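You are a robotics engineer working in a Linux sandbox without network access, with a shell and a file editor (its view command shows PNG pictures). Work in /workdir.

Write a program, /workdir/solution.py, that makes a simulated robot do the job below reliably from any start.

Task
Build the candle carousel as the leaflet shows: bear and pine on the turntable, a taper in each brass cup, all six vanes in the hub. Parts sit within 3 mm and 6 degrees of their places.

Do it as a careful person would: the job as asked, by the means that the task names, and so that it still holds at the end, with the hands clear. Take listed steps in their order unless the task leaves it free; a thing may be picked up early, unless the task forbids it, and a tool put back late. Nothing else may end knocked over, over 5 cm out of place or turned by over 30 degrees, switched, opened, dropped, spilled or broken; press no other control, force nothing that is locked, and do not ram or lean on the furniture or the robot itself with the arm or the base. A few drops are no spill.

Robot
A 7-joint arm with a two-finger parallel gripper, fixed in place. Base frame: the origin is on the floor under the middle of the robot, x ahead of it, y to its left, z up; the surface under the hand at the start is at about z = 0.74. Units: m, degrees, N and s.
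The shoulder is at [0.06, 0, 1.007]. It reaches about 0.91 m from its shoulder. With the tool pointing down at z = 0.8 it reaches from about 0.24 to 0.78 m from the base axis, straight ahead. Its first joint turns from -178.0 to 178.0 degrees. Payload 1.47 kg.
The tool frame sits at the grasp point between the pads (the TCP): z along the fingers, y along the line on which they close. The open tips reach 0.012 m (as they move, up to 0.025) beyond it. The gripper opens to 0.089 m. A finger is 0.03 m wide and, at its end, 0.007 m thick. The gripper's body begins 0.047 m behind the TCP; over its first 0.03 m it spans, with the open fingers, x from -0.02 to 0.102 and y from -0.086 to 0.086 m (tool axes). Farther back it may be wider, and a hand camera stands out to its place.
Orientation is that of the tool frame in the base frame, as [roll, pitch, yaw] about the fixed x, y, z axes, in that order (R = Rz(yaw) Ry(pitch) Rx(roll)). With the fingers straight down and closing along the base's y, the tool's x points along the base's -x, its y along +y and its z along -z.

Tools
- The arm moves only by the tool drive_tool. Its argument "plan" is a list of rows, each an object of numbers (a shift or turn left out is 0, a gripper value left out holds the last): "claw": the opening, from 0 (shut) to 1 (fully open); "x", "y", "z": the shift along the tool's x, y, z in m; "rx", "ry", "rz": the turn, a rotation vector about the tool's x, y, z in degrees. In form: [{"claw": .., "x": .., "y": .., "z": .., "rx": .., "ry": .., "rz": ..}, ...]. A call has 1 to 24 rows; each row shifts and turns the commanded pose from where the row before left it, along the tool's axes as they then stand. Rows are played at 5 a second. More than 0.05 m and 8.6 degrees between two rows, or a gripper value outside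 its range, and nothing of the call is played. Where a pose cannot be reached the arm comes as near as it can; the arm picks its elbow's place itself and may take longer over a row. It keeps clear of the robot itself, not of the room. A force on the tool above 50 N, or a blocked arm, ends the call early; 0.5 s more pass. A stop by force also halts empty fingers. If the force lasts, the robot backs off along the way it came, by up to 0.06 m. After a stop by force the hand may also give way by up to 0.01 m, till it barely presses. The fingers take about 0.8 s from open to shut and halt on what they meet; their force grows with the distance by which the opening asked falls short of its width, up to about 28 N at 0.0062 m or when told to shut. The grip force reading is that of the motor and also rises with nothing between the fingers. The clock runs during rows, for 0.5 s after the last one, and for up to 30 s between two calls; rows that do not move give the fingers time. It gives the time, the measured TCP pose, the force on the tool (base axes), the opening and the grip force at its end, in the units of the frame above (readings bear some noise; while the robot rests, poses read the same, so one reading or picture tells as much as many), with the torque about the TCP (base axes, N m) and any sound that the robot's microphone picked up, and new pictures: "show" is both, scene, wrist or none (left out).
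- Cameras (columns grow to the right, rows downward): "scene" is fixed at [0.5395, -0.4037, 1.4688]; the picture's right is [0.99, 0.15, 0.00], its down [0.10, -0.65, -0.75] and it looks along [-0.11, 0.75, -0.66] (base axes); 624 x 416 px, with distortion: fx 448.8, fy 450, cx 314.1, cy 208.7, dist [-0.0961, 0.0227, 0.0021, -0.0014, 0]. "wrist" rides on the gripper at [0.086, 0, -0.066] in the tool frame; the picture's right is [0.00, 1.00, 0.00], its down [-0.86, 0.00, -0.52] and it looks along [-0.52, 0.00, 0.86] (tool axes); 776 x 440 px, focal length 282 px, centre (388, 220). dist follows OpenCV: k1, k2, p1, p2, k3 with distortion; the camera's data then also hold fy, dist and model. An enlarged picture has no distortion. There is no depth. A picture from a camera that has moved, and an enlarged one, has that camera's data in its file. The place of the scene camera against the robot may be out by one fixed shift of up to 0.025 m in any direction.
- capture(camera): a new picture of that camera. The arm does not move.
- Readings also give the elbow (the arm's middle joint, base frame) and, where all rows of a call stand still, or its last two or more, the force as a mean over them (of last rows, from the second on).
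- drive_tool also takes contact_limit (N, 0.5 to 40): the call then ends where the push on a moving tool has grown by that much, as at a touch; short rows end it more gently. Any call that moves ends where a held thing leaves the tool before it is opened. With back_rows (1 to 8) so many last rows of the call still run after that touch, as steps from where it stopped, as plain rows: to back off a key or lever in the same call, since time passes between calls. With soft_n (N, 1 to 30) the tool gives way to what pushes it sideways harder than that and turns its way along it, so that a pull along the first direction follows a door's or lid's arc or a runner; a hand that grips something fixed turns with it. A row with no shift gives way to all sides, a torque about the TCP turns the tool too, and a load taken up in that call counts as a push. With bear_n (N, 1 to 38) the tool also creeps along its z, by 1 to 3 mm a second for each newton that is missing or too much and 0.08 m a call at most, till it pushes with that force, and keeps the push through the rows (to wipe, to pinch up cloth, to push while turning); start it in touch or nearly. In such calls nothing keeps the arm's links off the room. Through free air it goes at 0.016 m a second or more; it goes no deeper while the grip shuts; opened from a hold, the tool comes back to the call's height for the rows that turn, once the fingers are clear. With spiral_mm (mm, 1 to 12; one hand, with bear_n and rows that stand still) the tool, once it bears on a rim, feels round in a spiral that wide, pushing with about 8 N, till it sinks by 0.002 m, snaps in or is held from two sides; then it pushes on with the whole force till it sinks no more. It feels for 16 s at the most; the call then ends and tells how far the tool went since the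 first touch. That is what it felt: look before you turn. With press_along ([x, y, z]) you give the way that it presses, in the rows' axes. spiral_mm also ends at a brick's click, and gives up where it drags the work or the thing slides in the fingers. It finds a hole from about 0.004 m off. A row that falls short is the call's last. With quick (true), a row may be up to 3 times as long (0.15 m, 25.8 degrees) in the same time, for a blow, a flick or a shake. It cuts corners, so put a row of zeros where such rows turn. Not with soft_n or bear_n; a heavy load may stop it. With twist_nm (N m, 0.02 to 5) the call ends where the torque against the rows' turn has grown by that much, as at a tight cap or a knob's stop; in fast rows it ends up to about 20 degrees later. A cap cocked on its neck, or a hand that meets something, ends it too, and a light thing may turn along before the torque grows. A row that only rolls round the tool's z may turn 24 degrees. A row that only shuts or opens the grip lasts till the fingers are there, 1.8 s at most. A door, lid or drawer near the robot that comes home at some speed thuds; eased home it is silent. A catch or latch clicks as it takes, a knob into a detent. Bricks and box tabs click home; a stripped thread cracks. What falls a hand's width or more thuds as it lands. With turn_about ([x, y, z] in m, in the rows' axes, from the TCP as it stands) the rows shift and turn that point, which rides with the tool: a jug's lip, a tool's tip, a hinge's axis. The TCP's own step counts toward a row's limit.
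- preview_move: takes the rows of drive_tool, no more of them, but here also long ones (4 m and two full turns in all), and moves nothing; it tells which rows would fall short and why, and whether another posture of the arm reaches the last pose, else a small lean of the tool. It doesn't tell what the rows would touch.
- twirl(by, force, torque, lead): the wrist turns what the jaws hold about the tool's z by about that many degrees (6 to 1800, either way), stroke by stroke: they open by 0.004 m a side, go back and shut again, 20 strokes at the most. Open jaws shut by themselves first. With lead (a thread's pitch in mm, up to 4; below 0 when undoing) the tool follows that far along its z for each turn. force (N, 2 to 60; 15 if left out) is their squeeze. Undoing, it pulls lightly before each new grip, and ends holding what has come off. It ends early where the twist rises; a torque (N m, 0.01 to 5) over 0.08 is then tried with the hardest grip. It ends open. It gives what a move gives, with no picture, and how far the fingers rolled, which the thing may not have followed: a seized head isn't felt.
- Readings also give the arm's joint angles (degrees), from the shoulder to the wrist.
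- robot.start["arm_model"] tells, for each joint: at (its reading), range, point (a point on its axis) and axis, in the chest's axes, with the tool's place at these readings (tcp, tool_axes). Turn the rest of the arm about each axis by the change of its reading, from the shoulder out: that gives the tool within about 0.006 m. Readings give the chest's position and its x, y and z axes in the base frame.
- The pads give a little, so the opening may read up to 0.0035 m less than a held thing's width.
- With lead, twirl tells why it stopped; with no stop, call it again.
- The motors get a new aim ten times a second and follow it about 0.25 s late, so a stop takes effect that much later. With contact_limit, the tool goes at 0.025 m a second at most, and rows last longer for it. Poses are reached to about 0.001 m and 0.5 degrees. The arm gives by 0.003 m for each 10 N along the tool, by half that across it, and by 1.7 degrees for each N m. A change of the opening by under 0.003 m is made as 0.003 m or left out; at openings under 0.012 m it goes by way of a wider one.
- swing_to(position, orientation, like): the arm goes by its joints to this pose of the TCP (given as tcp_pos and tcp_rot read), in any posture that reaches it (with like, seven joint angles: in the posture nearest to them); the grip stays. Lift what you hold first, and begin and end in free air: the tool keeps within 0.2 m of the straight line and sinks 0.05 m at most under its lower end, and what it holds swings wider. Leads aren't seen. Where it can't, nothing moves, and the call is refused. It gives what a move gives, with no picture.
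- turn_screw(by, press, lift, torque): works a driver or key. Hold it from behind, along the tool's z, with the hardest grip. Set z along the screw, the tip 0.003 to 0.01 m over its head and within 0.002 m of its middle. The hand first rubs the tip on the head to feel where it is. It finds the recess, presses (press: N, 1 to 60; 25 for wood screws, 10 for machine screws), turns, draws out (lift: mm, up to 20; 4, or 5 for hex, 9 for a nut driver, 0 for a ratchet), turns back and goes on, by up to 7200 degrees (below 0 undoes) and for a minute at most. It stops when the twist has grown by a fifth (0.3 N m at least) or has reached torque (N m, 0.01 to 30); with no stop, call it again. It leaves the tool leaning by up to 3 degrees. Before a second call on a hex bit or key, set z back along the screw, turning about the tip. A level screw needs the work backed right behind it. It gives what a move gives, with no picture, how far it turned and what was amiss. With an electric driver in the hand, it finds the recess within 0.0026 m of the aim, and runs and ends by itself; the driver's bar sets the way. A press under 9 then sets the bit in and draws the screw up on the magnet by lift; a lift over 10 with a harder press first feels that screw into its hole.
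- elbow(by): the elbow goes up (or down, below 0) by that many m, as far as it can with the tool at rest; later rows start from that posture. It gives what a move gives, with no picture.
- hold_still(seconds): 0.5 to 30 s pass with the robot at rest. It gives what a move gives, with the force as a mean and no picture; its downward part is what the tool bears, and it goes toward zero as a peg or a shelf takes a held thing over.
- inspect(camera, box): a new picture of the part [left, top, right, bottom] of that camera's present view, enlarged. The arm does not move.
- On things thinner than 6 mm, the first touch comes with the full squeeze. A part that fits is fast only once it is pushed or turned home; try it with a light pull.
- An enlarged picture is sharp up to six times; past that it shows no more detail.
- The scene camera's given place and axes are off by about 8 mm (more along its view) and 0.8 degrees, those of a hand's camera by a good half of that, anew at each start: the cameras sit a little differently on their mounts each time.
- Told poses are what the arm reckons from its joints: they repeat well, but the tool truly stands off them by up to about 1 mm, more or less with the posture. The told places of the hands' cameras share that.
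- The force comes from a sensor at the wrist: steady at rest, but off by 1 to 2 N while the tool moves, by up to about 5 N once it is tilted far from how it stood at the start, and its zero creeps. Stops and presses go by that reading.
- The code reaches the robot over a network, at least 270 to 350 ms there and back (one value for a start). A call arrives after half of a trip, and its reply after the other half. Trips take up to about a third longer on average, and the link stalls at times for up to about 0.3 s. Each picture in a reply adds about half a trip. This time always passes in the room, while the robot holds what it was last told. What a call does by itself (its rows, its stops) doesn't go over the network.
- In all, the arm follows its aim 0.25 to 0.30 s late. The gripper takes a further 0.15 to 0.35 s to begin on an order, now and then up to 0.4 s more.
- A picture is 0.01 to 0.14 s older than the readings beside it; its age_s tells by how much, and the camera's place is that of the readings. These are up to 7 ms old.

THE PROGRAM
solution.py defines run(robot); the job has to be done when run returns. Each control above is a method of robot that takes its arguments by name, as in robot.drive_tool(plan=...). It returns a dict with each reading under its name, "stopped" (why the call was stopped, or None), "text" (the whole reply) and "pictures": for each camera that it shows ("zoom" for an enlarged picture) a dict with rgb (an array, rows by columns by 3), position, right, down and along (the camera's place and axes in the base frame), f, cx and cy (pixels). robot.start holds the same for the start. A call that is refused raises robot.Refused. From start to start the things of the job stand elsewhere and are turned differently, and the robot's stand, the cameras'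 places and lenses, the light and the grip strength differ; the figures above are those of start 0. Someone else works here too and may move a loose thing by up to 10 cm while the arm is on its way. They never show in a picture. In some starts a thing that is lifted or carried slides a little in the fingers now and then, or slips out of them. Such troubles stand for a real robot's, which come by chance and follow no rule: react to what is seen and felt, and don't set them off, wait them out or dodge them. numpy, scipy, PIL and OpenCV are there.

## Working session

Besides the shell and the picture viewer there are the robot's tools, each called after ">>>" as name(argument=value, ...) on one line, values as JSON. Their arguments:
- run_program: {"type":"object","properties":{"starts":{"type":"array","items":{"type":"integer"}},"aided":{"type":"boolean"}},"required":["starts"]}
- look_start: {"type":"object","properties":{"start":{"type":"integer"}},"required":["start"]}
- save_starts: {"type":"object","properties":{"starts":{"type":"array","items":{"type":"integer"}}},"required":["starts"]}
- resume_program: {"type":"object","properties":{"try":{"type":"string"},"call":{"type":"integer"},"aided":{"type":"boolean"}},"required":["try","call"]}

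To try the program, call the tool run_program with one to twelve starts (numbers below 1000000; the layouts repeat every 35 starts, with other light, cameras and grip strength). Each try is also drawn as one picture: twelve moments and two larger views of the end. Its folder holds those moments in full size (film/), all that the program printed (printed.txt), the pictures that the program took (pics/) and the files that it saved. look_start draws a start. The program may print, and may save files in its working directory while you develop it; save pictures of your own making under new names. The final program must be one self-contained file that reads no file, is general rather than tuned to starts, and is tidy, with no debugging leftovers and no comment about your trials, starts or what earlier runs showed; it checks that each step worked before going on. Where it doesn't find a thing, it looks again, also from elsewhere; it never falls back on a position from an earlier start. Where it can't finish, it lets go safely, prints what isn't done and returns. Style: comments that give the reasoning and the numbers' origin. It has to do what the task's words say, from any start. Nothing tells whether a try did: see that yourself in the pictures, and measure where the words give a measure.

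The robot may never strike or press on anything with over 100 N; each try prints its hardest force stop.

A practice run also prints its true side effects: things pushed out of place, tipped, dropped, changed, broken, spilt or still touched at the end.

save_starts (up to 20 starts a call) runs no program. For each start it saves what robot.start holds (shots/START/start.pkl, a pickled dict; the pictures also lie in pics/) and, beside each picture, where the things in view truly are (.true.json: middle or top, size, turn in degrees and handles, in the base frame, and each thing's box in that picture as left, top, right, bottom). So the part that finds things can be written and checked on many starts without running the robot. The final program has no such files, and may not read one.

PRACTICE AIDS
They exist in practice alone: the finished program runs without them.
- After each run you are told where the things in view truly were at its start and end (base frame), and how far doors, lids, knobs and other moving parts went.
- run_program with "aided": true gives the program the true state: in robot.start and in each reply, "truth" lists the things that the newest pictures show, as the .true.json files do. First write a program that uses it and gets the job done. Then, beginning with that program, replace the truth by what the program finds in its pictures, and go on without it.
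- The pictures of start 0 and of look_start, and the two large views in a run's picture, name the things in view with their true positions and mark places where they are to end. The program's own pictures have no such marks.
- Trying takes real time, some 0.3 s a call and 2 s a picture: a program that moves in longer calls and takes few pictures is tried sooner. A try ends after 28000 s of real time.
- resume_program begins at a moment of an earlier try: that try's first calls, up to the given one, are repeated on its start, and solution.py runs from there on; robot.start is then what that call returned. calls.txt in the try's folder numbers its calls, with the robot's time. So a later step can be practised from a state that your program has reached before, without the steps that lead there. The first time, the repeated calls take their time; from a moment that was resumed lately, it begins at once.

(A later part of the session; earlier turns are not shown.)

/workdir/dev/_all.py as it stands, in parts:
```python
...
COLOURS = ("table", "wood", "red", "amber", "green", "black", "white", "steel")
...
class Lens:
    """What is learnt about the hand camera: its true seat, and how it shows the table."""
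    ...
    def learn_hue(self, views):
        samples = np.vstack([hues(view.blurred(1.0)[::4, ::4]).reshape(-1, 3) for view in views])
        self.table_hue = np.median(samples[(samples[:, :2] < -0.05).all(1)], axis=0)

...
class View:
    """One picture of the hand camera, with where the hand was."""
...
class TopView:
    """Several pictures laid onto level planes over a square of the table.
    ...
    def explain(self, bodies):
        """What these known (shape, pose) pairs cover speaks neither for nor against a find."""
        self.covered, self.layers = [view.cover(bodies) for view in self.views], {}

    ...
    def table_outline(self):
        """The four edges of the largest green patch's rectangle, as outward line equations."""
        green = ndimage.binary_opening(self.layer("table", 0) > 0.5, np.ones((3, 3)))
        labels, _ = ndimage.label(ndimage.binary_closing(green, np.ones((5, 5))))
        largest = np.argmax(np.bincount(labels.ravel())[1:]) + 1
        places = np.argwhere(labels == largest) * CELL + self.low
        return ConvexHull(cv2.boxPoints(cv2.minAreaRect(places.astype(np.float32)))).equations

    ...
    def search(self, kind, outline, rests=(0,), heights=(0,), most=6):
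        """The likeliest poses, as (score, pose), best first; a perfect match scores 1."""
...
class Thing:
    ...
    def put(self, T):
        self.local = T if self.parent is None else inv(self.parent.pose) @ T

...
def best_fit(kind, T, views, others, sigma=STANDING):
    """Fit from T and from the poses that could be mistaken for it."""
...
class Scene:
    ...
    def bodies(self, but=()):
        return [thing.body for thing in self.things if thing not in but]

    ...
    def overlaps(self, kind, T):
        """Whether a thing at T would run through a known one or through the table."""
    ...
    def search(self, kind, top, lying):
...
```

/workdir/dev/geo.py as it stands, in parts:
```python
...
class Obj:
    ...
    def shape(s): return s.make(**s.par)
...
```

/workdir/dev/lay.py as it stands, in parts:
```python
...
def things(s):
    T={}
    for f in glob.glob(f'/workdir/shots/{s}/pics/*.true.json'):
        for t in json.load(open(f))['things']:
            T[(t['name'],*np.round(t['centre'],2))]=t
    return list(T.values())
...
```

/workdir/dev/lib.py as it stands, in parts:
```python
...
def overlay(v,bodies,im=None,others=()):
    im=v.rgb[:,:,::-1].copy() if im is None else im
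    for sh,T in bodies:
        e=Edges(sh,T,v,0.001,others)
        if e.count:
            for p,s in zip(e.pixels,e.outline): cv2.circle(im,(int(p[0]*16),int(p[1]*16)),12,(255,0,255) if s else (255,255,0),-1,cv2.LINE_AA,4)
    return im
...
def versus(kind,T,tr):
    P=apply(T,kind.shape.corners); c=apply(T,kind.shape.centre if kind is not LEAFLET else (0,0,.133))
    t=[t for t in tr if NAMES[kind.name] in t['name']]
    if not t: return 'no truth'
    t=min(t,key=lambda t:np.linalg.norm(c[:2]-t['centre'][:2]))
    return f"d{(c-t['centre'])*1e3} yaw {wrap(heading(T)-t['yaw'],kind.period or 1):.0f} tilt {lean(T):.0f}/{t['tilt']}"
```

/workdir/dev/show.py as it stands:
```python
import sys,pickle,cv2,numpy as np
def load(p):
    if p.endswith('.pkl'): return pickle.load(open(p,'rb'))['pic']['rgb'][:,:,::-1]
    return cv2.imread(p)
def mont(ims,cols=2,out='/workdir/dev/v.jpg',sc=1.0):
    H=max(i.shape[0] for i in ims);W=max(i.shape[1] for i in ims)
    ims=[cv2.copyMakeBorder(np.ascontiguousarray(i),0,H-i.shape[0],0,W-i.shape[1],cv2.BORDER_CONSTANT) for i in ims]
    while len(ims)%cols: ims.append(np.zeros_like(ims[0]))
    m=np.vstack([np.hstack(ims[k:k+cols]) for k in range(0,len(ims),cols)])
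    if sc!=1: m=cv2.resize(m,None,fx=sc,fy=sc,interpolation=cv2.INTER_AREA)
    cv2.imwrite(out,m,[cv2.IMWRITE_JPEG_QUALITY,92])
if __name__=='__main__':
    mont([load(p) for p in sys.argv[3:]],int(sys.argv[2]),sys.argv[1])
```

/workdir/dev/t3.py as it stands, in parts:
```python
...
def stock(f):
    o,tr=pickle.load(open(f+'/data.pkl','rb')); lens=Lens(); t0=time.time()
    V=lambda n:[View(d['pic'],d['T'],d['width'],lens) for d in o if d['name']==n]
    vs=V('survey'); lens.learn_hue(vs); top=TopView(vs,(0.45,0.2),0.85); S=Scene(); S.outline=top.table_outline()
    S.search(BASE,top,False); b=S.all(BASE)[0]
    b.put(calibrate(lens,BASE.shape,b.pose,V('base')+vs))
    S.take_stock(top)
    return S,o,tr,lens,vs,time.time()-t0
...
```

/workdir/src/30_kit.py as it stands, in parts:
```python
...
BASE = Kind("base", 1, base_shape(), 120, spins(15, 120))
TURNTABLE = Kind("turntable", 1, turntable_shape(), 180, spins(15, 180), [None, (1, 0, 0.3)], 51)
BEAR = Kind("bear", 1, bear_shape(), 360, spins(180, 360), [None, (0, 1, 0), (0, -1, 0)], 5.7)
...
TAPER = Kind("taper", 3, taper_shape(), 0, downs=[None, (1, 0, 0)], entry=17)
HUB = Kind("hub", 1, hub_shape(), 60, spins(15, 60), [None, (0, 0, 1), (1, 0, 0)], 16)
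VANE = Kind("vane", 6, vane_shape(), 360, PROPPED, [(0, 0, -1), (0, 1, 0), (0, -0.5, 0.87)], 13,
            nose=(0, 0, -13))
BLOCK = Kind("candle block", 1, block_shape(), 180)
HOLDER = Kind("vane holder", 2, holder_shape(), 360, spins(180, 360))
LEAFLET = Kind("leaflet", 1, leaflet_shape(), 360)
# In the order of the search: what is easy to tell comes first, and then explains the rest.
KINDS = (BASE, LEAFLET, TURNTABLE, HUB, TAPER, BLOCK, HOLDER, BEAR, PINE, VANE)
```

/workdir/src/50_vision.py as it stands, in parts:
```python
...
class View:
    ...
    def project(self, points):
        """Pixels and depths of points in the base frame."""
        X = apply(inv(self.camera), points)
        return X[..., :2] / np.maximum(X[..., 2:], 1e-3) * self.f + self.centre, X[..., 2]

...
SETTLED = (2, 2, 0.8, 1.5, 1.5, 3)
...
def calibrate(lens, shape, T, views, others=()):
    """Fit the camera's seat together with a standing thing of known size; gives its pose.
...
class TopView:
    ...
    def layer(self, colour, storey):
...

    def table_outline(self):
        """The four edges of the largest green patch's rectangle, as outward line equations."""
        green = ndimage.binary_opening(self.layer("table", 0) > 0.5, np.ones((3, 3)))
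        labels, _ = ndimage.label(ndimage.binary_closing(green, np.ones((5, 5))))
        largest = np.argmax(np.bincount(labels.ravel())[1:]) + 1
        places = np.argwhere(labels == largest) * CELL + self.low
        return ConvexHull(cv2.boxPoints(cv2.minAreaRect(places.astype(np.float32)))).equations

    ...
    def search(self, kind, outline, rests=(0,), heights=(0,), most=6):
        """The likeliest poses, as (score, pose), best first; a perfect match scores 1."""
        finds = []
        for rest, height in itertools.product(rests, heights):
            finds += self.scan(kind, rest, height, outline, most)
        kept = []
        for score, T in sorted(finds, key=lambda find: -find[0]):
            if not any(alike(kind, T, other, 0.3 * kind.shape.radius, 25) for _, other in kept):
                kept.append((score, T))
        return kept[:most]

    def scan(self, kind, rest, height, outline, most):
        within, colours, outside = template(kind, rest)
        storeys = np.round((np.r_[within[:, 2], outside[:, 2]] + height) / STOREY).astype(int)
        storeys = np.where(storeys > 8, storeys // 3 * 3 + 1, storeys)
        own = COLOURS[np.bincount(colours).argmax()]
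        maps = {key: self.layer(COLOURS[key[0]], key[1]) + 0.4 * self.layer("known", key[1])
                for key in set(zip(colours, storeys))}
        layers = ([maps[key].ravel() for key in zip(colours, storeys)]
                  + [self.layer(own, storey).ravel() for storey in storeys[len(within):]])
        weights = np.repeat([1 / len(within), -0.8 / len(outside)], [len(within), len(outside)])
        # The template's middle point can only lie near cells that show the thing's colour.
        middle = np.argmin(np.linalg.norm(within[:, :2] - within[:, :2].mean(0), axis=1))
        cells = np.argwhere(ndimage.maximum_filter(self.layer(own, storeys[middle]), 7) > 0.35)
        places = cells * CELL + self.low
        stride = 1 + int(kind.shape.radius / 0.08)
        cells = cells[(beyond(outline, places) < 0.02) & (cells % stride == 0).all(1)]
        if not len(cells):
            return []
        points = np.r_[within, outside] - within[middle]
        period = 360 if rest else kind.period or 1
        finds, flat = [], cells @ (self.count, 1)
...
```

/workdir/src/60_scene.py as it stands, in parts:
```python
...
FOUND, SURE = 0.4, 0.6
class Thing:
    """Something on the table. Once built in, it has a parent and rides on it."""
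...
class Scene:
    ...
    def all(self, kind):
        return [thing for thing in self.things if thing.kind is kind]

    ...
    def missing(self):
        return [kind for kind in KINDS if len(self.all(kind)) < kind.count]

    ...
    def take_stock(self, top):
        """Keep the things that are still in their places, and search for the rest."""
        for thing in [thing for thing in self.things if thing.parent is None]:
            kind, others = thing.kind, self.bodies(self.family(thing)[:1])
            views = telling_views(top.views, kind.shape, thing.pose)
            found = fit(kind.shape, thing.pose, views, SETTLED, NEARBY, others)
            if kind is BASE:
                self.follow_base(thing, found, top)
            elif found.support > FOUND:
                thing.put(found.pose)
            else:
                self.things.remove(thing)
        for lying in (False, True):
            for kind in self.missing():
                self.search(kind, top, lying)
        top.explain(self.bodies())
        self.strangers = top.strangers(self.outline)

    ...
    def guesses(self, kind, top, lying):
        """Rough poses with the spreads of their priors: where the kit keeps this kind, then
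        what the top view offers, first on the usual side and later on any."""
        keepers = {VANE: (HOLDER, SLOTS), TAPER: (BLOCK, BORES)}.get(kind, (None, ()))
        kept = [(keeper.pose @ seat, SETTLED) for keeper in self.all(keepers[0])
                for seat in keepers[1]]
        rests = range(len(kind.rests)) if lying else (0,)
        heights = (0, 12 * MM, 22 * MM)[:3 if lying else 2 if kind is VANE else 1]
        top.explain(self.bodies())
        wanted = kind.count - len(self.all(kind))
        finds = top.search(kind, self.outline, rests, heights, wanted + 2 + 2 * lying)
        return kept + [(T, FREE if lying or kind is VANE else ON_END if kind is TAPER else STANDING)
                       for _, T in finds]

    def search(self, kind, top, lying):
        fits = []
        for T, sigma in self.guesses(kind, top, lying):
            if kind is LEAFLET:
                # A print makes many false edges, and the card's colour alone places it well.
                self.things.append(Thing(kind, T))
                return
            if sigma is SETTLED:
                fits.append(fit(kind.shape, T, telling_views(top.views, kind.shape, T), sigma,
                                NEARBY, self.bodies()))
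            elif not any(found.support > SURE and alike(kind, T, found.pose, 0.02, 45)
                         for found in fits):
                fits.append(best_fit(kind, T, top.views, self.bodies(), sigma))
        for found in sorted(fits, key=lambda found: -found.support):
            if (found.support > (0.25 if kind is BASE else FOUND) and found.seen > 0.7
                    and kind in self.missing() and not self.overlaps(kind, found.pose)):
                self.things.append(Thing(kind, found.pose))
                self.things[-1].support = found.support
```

```bash
cd /workdir/dev; sleep 45; cat a.txt; cat > t4.py <<'E'
from lib import *
o,tr=pickle.load(open(f'../runs/015_start7/data.pkl','rb')); lens=Lens()
vs=[View(d['pic'],d['T'],d['width'],lens) for d in o if d['name']=='survey']
lens.learn_hue(vs); top=TopView(vs,(0.45,0.2),0.85); out=top.table_outline()
for s,T in top.search(BASE,out,most=3):
    F=best_fit(BASE,T,vs,[]); print(s,F.support,versus(BASE,F.pose,tr))
from t3 import stock
S,o,tr,lens,vs,dt=stock('../runs/015_start5'); top=TopView(vs,(0.45,0.2),0.85); 
top.explain([t.body for t in S.things if t.kind in(BASE,LEAFLET,TURNTABLE,HUB,TAPER)])
for s,T in top.search(BLOCK,S.outline,most=5):
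    F=best_fit(BLOCK,T,vs,S.bodies()); print(s,F.support,versus(BLOCK,F.pose,tr),S.overlaps(BLOCK,F.pose))
E
python3 t4.py
```

```text
0.7566821357866529 0.22823494529678232 d[-6.7 -1.1  0.5] yaw 5 tilt 0/0
0.7304543556024622 0.20928780650297515 d[-1.7 -0.6  0.5] yaw 3 tilt 0/0
0.7071529492073579 0.22511461522133802 d[-1.6 -2.2  0.5] yaw -3 tilt 0/0
0.5937853978822621 0.2345675180867462 d[-222.7  137.9    0. ] yaw 2 tilt 0/0 True
0.5895998073596918 0.0939887163427053 d[-554.4  422.4   -0. ] yaw -14 tilt 0/0 False
0.5886014132615585 0.13815320424154814 d[-480.3  362.5   -0. ] yaw 7 tilt 0/0 True
0.5875679549740416 0.13483311537333215 d[-482.4  368.4    0. ] yaw -11 tilt 0/0 True
0.5811985592549251 0.07738140064311044 d[-129.8    4.2   -0. ] yaw 59 tilt 0/0 False
```

```bash
cd /workdir && cat dev/a.txt | cut -c1-250; python3 - <<'E'
s=open('src/50_vision.py').read()
s=s.replace('''        maps = {key: self.layer(COLOURS[key[0]], key[1]) + 0.4 * self.layer("known", key[1])
                for key in set(zip(colours, storeys))}
''','''        maps = {}
        for colour, storey in set(zip(colours, storeys)):
            # Views in which something known is in the way have no say, up to a point.
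            known = self.layer("known", storey)
            maps[colour, storey] = (self.layer(COLOURS[colour], storey) / np.maximum(1 - known, 0.4)
                                    + 0.4 * known ** 4)
''')
open('src/50_vision.py','w').write(s)
s=open('src/30_kit.py').read()
s=s.replace("TAPER, BLOCK, HOLDER, BEAR","TAPER, HOLDER, BLOCK, BEAR")
open('src/30_kit.py','w').write(s)
s=open('src/60_scene.py').read()
s=s.replace('''            if kind is LEAFLET:
                # A print makes many false edges, and the card's colour alone places it well.
                self.things.append(Thing(kind, T))
                return
''','''            if kind in (BASE, LEAFLET):
                # Nothing else is as large and of their colours, so their edges need not vouch.
                self.things.append(Thing(kind, best_fit(kind, T, top.views, []).pose))
                return
''')
s=s.replace('''            if (found.support > (0.25 if kind is BASE else FOUND) and found.seen > 0.7
                    and kind in self.missing() and not self.overlaps(kind, found.pose)):''','''            if (found.support > FOUND and found.seen > 0.7 and kind in self.missing()
                    and not self.overlaps(kind, found.pose)):''')
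open('src/60_scene.py','w').write(s)
E
cd dev; export OMP_NUM_THREADS=1; python3 t3.py ../runs/014_start33 ../runs/015_start{4,9,22,2} > a.txt 2>&1 &  python3 t3.py ../runs/015_start{5,7,12,16,30} >b.txt 2>&1; wait; cat a.txt b.txt
```

```text
../runs/014_start33 18 s missing [] strangers 0 [] supports bas36 lea0 tur67 hub74 tap53 tap50 tap49 van76 van75 bea56 pin61 van83 van81 van80 van80 van78 van75 can47
     candle block 0.47 d[-25.7 -16.   -0.1] yaw -0 tilt 1/0
../runs/015_start4 26 s missing ['candle block'] strangers 27 [[4.0, -5.0], [9.0, 5.0], [9.0, 6.0]] supports bas33 lea0 tur66 hub68 tap60 tap51 tap44 van68 van48 bea55 pin52 van86 van77 van76 van73 van72 van41
     vane holder 0.48 d[-13.5  -0.1  -0.1] yaw 0 tilt 0/0
     vane 0.76 d[ 0.1 -1.3  0.7] yaw -0 tilt 36/31
     vane 0.41 d[ 374.5 -444.2   -4.4] yaw 11 tilt 136/33
../runs/015_start9 30 s missing ['candle block', 'vane'] strangers 24 [[7.0, 1.0], [8.0, 1.0]] supports bas40 lea0 tur70 hub77 tap53 tap52 tap51 van71 bea55 pin52 van84 van83 van79 van70 van76 van75
../runs/015_start22 30 s missing ['candle block'] strangers 24 [[7.0, -0.0], [8.0, 0.0]] supports bas41 lea0 tur67 hub77 tap55 tap54 tap50 van80 van67 bea57 pin60 van82 van82 van79 van78 van72 van42
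     vane 0.42 d[444.2 131.8   5.5] yaw -51 tilt 171/33
../runs/015_start2 22 s missing ['candle block'] strangers 57 [[6.0, -0.0], [6.0, 1.0], [7.0, 1.0]] supports bas25 lea0 tur74 hub80 tap53 tap51 tap51 van77 van69 bea51 pin60 van87 van79 van79 van78 van78 van75
../runs/014_start33 22 s missing [] strangers 0 [] supports bas0 lea0 tur67 hub74 tap51 tap50 tap49 van76 van75 can48 bea56 pin60 van84 van81 van80 van79 van78 van75
     candle block 0.48 d[-17.6 -10.9  -0. ] yaw -0 tilt 0/0
../runs/015_start4 23 s missing [] strangers 53 [[8.0, 2.0], [8.0, 3.0], [9.0, 5.0], [9.0, 6.0]] supports bas0 lea0 tur66 hub68 tap60 tap52 tap45 van69 can74 bea54 pin52 van85 van77 van77 van74 van72 van48 van65
     vane 0.48 d[-22.8  24.6   2. ] yaw -154 tilt 12/31
../runs/015_start9 38 s missing ['candle block'] strangers 24 [[7.0, 1.0], [8.0, 1.0]] supports bas0 lea0 tur70 hub77 tap53 tap51 tap50 van71 bea55 pin53 van85 van83 van79 van70 van76 van43 van41
     vane 0.43 d[314.6 292.7  15.2] yaw -162 tilt 132/33
     vane 0.41 d[319.1 300.4  -1.7] yaw -152 tilt 138/33
../runs/015_start22 23 s missing [] strangers 30 [[3.0, 5.0], [4.0, 4.0], [4.0, 5.0]] supports bas0 lea0 tur67 hub77 tap55 tap54 tap50 van80 can49 bea57 pin60 van82 van79 van78 van72 van43 van41 van67
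     candle block 0.49 d[ -8.7 -35.7   0.1] yaw -0 tilt 0/0
     vane 0.43 d[221.4 313.5   7.4] yaw 168 tilt 25/33
     vane 0.41 d[326.5 214.7  21.6] yaw -55 tilt 46/33
../runs/015_start2 25 s missing ['vane holder', 'candle block'] strangers 608 [[1.0, 4.0], [1.0, 5.0], [2.0, 4.0], [2.0, 5.0], [2.0, 6.0], [4.0, 2.0], [5.0, 1.0], [5.0, 2.0], [5.0, 3.0], [6.0, 0.0], [6.0, 1.0], [7.0, 1.0]] supports bas0 lea0 tur74 hub80 tap54 tap51 tap51 bea51 pin60 van79 van77 van75 van45 van42 van41
     vane 0.45 d[270.1 335.3   2.9] yaw -119 tilt 62/33
     vane 0.42 d[198.8 406.    4.3] yaw -117 tilt 68/33
     vane 0.41 d[230.5 353.8  16.6] yaw -122 tilt 55/33
../runs/015_start5 22 s missing ['candle block'] strangers 0 [] supports bas0 lea0 tur68 hub73 tap55 tap51 tap51 van77 van72 bea53 pin58 van80 van79 van77 van77 van76 van74
../runs/015_start7 20 s missing [] strangers 0 [] supports bas0 lea0 tur69 hub74 tap59 tap54 tap51 van75 van67 can53 bea52 pin56 van85 van84 van80 van80 van76 van42
     candle block 0.53 d[-25.4 -11.    0. ] yaw 0 tilt 0/0
     vane 0.76 d[-0.4  2.1  0.8] yaw -0 tilt 35/33
     vane 0.42 d[325.1 237.6   6.7] yaw -29 tilt 46/33
../runs/015_start12 30 s missing [] strangers 0 [] supports bas0 lea0 tur70 hub74 tap54 tap53 tap50 van83 van71 can53 bea54 pin58 van82 van81 van80 van77 van75 van56
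     candle block 0.53 d[-15.1 -18.8  -0.2] yaw 1 tilt 0/0
     vane 0.56 d[ 0.5  0.6 -2.3] yaw -2 tilt 109/101
../runs/015_start16 36 s missing ['vane holder'] strangers 461 [[2.0, 4.0], [2.0, 5.0], [5.0, 1.0], [5.0, 2.0], [6.0, 1.0], [6.0, 2.0], [7.0, 1.0], [7.0, 2.0]] supports bas0 lea0 tur67 hub76 tap49 tap49 tap45 can50 bea57 pin65 van81 van47 van47 van45 van76 van84 van82
     candle block 0.5 d[-20.  -21.2  -0.1] yaw -0 tilt 0/0
     vane 0.47 d[256.4 319.9  21.2] yaw 28 tilt 56/33
     vane 0.47 d[275.7 330.6   4.5] yaw 39 tilt 43/33
     vane 0.45 d[290.7 286.3  20.9] yaw 29 tilt 56/33
../runs/015_start30 29 s missing [] strangers 12 [[5.0, -4.0]] supports bas0 lea0 tur67 hub71 tap53 tap52 tap52 van76 van73 can54 bea53 pin54 van84 van78 van76 van76 van72 van76
     turntable 0.67 d[-2.2  2.1  0.5] yaw 2 tilt 0/0
     candle block 0.54 d[-33.3  -0.2  -0.3] yaw 0 tilt 0/0
     bear 0.53 d[-1.6  2.4  0. ] yaw 1 tilt 0/0
     pine 0.54 d[-1.6  2.5 -0.2] yaw 2 tilt 0/0
     vane 0.76 d[-0.6  2.7  0.7] yaw 1 tilt 34/33
     vane 0.72 d[-0.8  2.1 -0.5] yaw -0 tilt 36/33
```

```bash
cd /workdir && python3 - <<'E'
s=open('src/50_vision.py').read()
a=s.index('        maps = {}\n'); b=s.index("        # The template's middle point")
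s=s[:a]+'''        layers = ([self.evidence(COLOURS[colour], storey)[0] for colour, storey in zip(colours, storeys)]
                  + [self.evidence(own, storey)[1] for storey in storeys[len(within):]])
        weights = np.repeat([1 / len(within), -0.8 / len(outside)], [len(within), len(outside)])
'''+s[b:]
s=s.replace('''    def table_outline(self):''','''    def evidence(self, colour, storey):
        """How far each cell may lie within a thing of this colour, and how far it has to.

        One picture that shows something else there clears a cell, hence the powers. Pictures in
        which a known thing is in the way have no say.
        """
        if (colour, storey, "evidence") not in self.layers:
            known = self.layer("known", storey)
            share = self.layer(colour, storey) / np.maximum(1 - known, 0.3)
            self.layers[colour, storey, "evidence"] = share ** 2 + 0.3 * known ** 4, share ** 4
        return self.layers[colour, storey, "evidence"]

    def table_outline(self):''')
s=s.replace("0.3 * kind.shape.radius, 25)","0.4 * kind.shape.radius, 30)")
open('src/50_vision.py','w').write(s)
s=open('src/60_scene.py').read()
s=s.replace('''            for kind in self.missing():
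                self.search(kind, top, lying)
''','''            for kind in self.missing():
                while kind in self.missing() and self.search(kind, top, lying):
                    pass
''')
s=s.replace('''    def search(self, kind, top, lying):
        fits = []
''','''    def search(self, kind, top, lying):
        """Add what can be found of this kind. Tells whether there was anything."""
        fits, before = [], len(self.things)
''')
s=s.replace('''[]).pose))
                return
''','''[]).pose))
                return True
''')
a=s.index('        for found in sorted(fits')
s=s[:a]+'''        # Doubtful finds wait until the sure ones have explained their part of the pictures.
        least = max([FOUND + 0.1 * (kind is VANE)] + [found.support - 0.15 for found in fits])
        for found in sorted(fits, key=lambda found: -found.support):
            if (found.support > least and found.seen > 0.7 and kind in self.missing()
                    and not self.overlaps(kind, found.pose)):
                self.things.append(Thing(kind, found.pose))
                self.things[-1].support = found.support
        return len(self.things) > before
'''
s=s.replace('''        kept = [(keeper.pose @ seat, SETTLED) for keeper in self.all(keepers[0])
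                for seat in keepers[1]]
''','''        kept = [(keeper.pose @ seat, SETTLED) for keeper in self.all(keepers[0])
                for seat in keepers[1] if not self.overlaps(kind, keeper.pose @ seat)]
''')
open('src/60_scene.py','w').write(s)
E
cd dev; export OMP_NUM_THREADS=1; python3 t3.py ../runs/014_start33 ../runs/015_start{4,9,22,2} > a.txt 2>&1 &  python3 t3.py ../runs/015_start{5,7,12,16,30} >b.txt 2>&1; wait; cat a.txt b.txt
```

```text
../runs/014_start33 23 s missing [] strangers 0 [] supports bas0 lea0 tur67 hub74 tap52 tap50 tap47 van75 van76 can48 bea56 pin60 van84 van80 van80 van80 van78 van75
     candle block 0.48 d[-17.6 -10.9  -0. ] yaw -0 tilt 0/0
../runs/015_start4 47 s missing ['vane'] strangers 71 [[4.0, -5.0], [4.0, -4.0], [8.0, 2.0], [8.0, 3.0], [9.0, 5.0], [9.0, 6.0]] supports bas0 lea0 tur66 hub68 tap60 tap52 tap45 van69 van60 can46 bea54 pin52 van85 van78 van74 van72 van70
     candle block 0.46 d[-34.4  -6.   -0. ] yaw 0 tilt 0/0
     vane 0.7 d[-3.5 -2.1  5.9] yaw -0 tilt 145/31
../runs/015_start9 32 s missing ['vane'] strangers 0 [] supports bas0 lea0 tur70 hub77 tap53 tap52 tap51 van71 van75 can51 bea56 pin53 van84 van82 van79 van75 van70
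     candle block 0.51 d[-22.1 -16.9   0. ] yaw 0 tilt 0/0
../runs/015_start22 31 s missing ['vane'] strangers 0 [] supports bas0 lea0 tur67 hub78 tap55 tap54 tap50 van80 van67 can83 bea56 pin60 van82 van82 van79 van78 van72
../runs/015_start2 19 s missing [] strangers 0 [] supports bas0 lea0 tur75 hub80 tap54 tap51 tap49 van76 van69 can52 bea51 pin61 van87 van79 van79 van78 van78 van75
     candle block 0.52 d[-25.9 -23.9   0.1] yaw 1 tilt 0/0
../runs/015_start5 21 s missing [] strangers 0 [] supports bas0 lea0 tur68 hub73 tap55 tap52 tap51 van77 van73 can48 bea53 pin59 van80 van79 van77 van76 van75 van74
     candle block 0.48 d[21.4 18.9  0.2] yaw -0 tilt 0/0
../runs/015_start7 35 s missing ['vane'] strangers 0 [] supports bas0 lea0 tur60 hub62 tap45 tap43 tap41 van59 van50 can50 bea46 pin52 van74 van71 van69 van68 van62
Traceback (most recent call last):
  File "/workdir/dev/t3.py", line 18, in <module>
    if np.hypot(*d[:2])>2 or (t.kind is not TAPER and (abs(d[2])>2 or abs(wrap(heading(t.pose)-x['yaw'],t.kind.period))>4)) or abs(lean(t.pose)-x['tilt'])>4: print('    ',t.kind.name,round(t.support,2),versus(t.kind,t.pose,tr))
                                                                                                                                                                                             ^^^^^^^^^
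AttributeError: 'Thing' object has no attribute 'support'
```

```bash
cd /workdir && python3 - <<'E'
s=open('src/50_vision.py').read()
s=s.replace("cells = np.argwhere(ndimage.maximum_filter(self.layer(own, storeys[middle]), 7) > 0.35)","cells = np.argwhere(ndimage.maximum_filter(self.evidence(own, storeys[middle])[1], 11) > 0.1)")
open('src/50_vision.py','w').write(s)
s=open('dev/t3.py').read()
s=s.replace("""    b.put(calibrate(lens,BASE.shape,b.pose,V('base')+vs))
""","""    b.put(calibrate(lens,BASE.shape,b.pose,V('base')+vs)); b.put(best_fit(BASE,b.pose,V('base'),[]).pose); b.put(calibrate(lens,BASE.shape,b.pose,V('base')+vs))
""").replace("round(t.support,2)","round(getattr(t,'support',0),2)")
open('dev/t3.py','w').write(s)
E
cd dev; export OMP_NUM_THREADS=1; python3 t3.py ../runs/014_start33 ../runs/015_start{4,9,22,2} > a.txt 2>&1 &  python3 t3.py ../runs/015_start{5,7,12,16,30} >b.txt 2>&1; wait; cat a.txt b.txt
cat > t4.py <<'E'
from lib import *
K={k.name:k for k in KINDS}
def load(f):
    o,tr=pickle.load(open(f+'/data.pkl','rb')); lens=Lens(); S=Scene()
    for n,T in pickle.load(open(f+'/scene.pkl','rb')):
        if n in K: S.things.append(Thing(K[n],T))
        elif n=='lens': lens.correction=T
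        else: setattr(S,n,T)
    V=lambda n:[View(d['pic'],d['T'],d['width'],lens) for d in o if d['name']==n]
    lens.learn_hue(V('survey')); return S,V,tr
if __name__=='__main__':
  ims=[]
  for s in(4,9,22,7):
    S,V,tr=load(f'../runs/015_start{s}')
    for t in tr:
        if t['name']=='carousel vane' and min([np.linalg.norm(x.centre-t['centre']) for x in S.all(VANE)])>.004:
            print(s,t)
            for k in range(1,7):
                vs=V('vane%d'%k)
                if vs and np.linalg.norm(vs[0].project(np.array(t['centre']))[0]-vs[0].size/2)<60: ims+=[cv2.resize(overlay(v,S.bodies()),(518,293)) for v in (vs*3)[:3]]
  mont(ims,3,'v.jpg')
E
python3 t4.py
```

```text
../runs/014_start33 25 s missing [] strangers 0 [] supports bas0 lea0 tur68 hub74 tap51 tap49 van76 van75 can67 bea57 pin60 van83 van80 van80 van80 van78 van75 tap62
../runs/015_start4 51 s missing ['vane'] strangers 62 [[5.0, -2.0], [8.0, 2.0], [8.0, 3.0], [9.0, 5.0], [9.0, 6.0]] supports bas0 lea0 tur66 hub68 tap61 tap52 tap44 van68 van60 can51 bea55 pin52 van85 van79 van75 van72
     candle block 0.51 d[ 8.4  1.8 -0.1] yaw 0 tilt 0/0
../runs/015_start9 39 s missing ['vane'] strangers 0 [] supports bas0 lea0 tur70 hub75 tap54 van75 van71 can47 bea56 pin52 van84 van83 van79 van74 van71 tap43 tap43
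     candle block 0.47 d[-22.8 -17.5  -0.1] yaw 0 tilt 0/0
     taper 0.43 d[-297.8  891.5  -33.8] yaw 0 tilt 91/0
     taper 0.43 d[-279.2  880.7  -41.7] yaw 0 tilt 90/0
../runs/015_start22 41 s missing ['vane'] strangers 0 [] supports bas0 lea0 tur68 hub77 tap55 tap54 tap53 van79 van67 can56 bea57 pin60 van82 van82 van79 van78 van76
     candle block 0.56 d[ -4.9 -20.8   0. ] yaw -0 tilt 0/0
../runs/015_start2 31 s missing [] strangers 34 [[6.0, 1.0], [7.0, 1.0]] supports bas0 lea0 tur74 hub80 van77 van69 can45 bea51 pin62 van88 van79 van79 van78 van77 van75 tap49 tap44 tap41
     candle block 0.45 d[-26.  -23.9   0. ] yaw 1 tilt 0/0
     taper 0.49 d[-168.9  917.1  -41.2] yaw -0 tilt 91/0
     taper 0.44 d[-213.5  955.   -33.2] yaw 0 tilt 89/0
     taper 0.41 d[-145.1  887.1  -33.7] yaw -0 tilt 89/0
../runs/015_start5 22 s missing [] strangers 0 [] supports bas0 lea0 tur68 hub74 tap55 tap52 tap51 van77 van73 can49 bea54 pin58 van80 van80 van78 van77 van76 van74
     candle block 0.49 d[21.4 18.8  0.1] yaw -0 tilt 0/0
../runs/015_start7 50 s missing ['vane'] strangers 0 [] supports bas0 lea0 tur60 hub62 tap45 tap42 van59 van51 can66 bea47 pin52 van73 van70 van68 van67 van62 tap52
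     base 0 d[1.6 2.7 0.5] yaw 0 tilt 0/0
     turntable 0.6 d[-1.2  3.6  0.6] yaw -1 tilt 0/0
     hub 0.62 d[3.2 0.5 0.1] yaw -0 tilt 0/0
     taper 0.45 d[2.8 1.3 1.3] yaw -0 tilt 1/0
     taper 0.42 d[3.  1.7 0.5] yaw -0 tilt 0/0
     vane holder 0.59 d[ 1.9  1.3 -0.3] yaw -0 tilt 0/0
     vane holder 0.51 d[ 0.6  2.2 -0.2] yaw -0 tilt 0/0
     candle block 0.66 d[3.  0.4 0.3] yaw -0 tilt 0/0
     bear 0.47 d[ 1.3  3.8 -0. ] yaw 0 tilt 0/0
     pine 0.52 d[ 1.7  3.6 -0.1] yaw 1 tilt 0/0
     vane 0.73 d[2.5 0.9 0.8] yaw 0 tilt 35/33
     vane 0.7 d[ 2.2  0.6 -0.6] yaw -1 tilt 5/5
     vane 0.68 d[0.3 4.3 1.3] yaw -0 tilt 35/33
     vane 0.67 d[ 0.3  2.6 -0.7] yaw 0 tilt 29/33
     vane 0.62 d[2.8 1.6 1.4] yaw 0 tilt 34/33
     taper 0.52 d[2.3 1.2 3.8] yaw 0 tilt 0/0
../runs/015_start12 42 s missing [] strangers 0 [] supports bas0 lea0 tur71 hub73 tap54 tap51 van82 van70 can47 bea55 pin56 van82 van81 van80 van76 van76 tap59 van66
     candle block 0.47 d[-22.5 -27.7  -0.2] yaw 0 tilt 0/0
     vane 0.66 d[ 3.5 -2.   8.2] yaw -3 tilt 94/101
../runs/015_start16 22 s missing [] strangers 0 [] supports bas0 lea0 tur68 hub76 tap51 tap49 tap46 van76 van72 can49 bea57 pin65 van85 van83 van82 van81 van81 van77
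     candle block 0.49 d[-20.  -21.2  -0.2] yaw -0 tilt 0/0
../runs/015_start30 45 s missing [] strangers 0 [] supports bas0 lea0 tur67 hub72 tap52 van76 van74 can69 bea54 pin55 van84 van78 van77 van77 van74 tap65 tap61 van78
     turntable 0.67 d[-2.2  1.9  0.5] yaw 2 tilt 0/0
     bear 0.54 d[-1.7  2.2  0. ] yaw 1 tilt 0/0
     pine 0.55 d[-1.6  2.3 -0.2] yaw 2 tilt 0/0
     vane 0.77 d[-0.7  2.6  0.5] yaw 1 tilt 34/33
     vane 0.74 d[-1.   1.9 -0.5] yaw -0 tilt 36/33
4 {'name': 'carousel vane', 'centre': [0.326, 0.218, 0.756], 'size': [0.111, 0.041, 0.032], 'yaw': -160.0, 'tilt': 2, 'foot_top_z': [0.739, 0.773]}
4 {'name': 'carousel vane', 'centre': [0.46, -0.237, 0.751], 'size': [0.111, 0.041, 0.032], 'yaw': 114.0, 'tilt': 31, 'foot_top_z': [0.722, 0.78]}
9 {'name': 'carousel vane', 'centre': [0.225, 0.492, 0.757], 'size': [0.111, 0.041, 0.032], 'yaw': -121.0, 'tilt': 1, 'foot_top_z': [0.74, 0.774]}
22 {'name': 'carousel vane', 'centre': [0.228, 0.361, 0.752], 'size': [0.111, 0.041, 0.032], 'yaw': 38.0, 'tilt': 29, 'foot_top_z': [0.723, 0.78]}
7 {'name': 'carousel vane', 'centre': [0.206, 0.751, 0.747], 'size': [0.111, 0.041, 0.032], 'yaw': 72.0, 'tilt': 33, 'foot_top_z': [0.715, 0.78]}
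7 {'name': 'carousel vane', 'centre': [0.289, 0.425, 0.751], 'size': [0.111, 0.041, 0.032], 'yaw': -161.0, 'tilt': 19, 'foot_top_z': [0.723, 0.778]}
```

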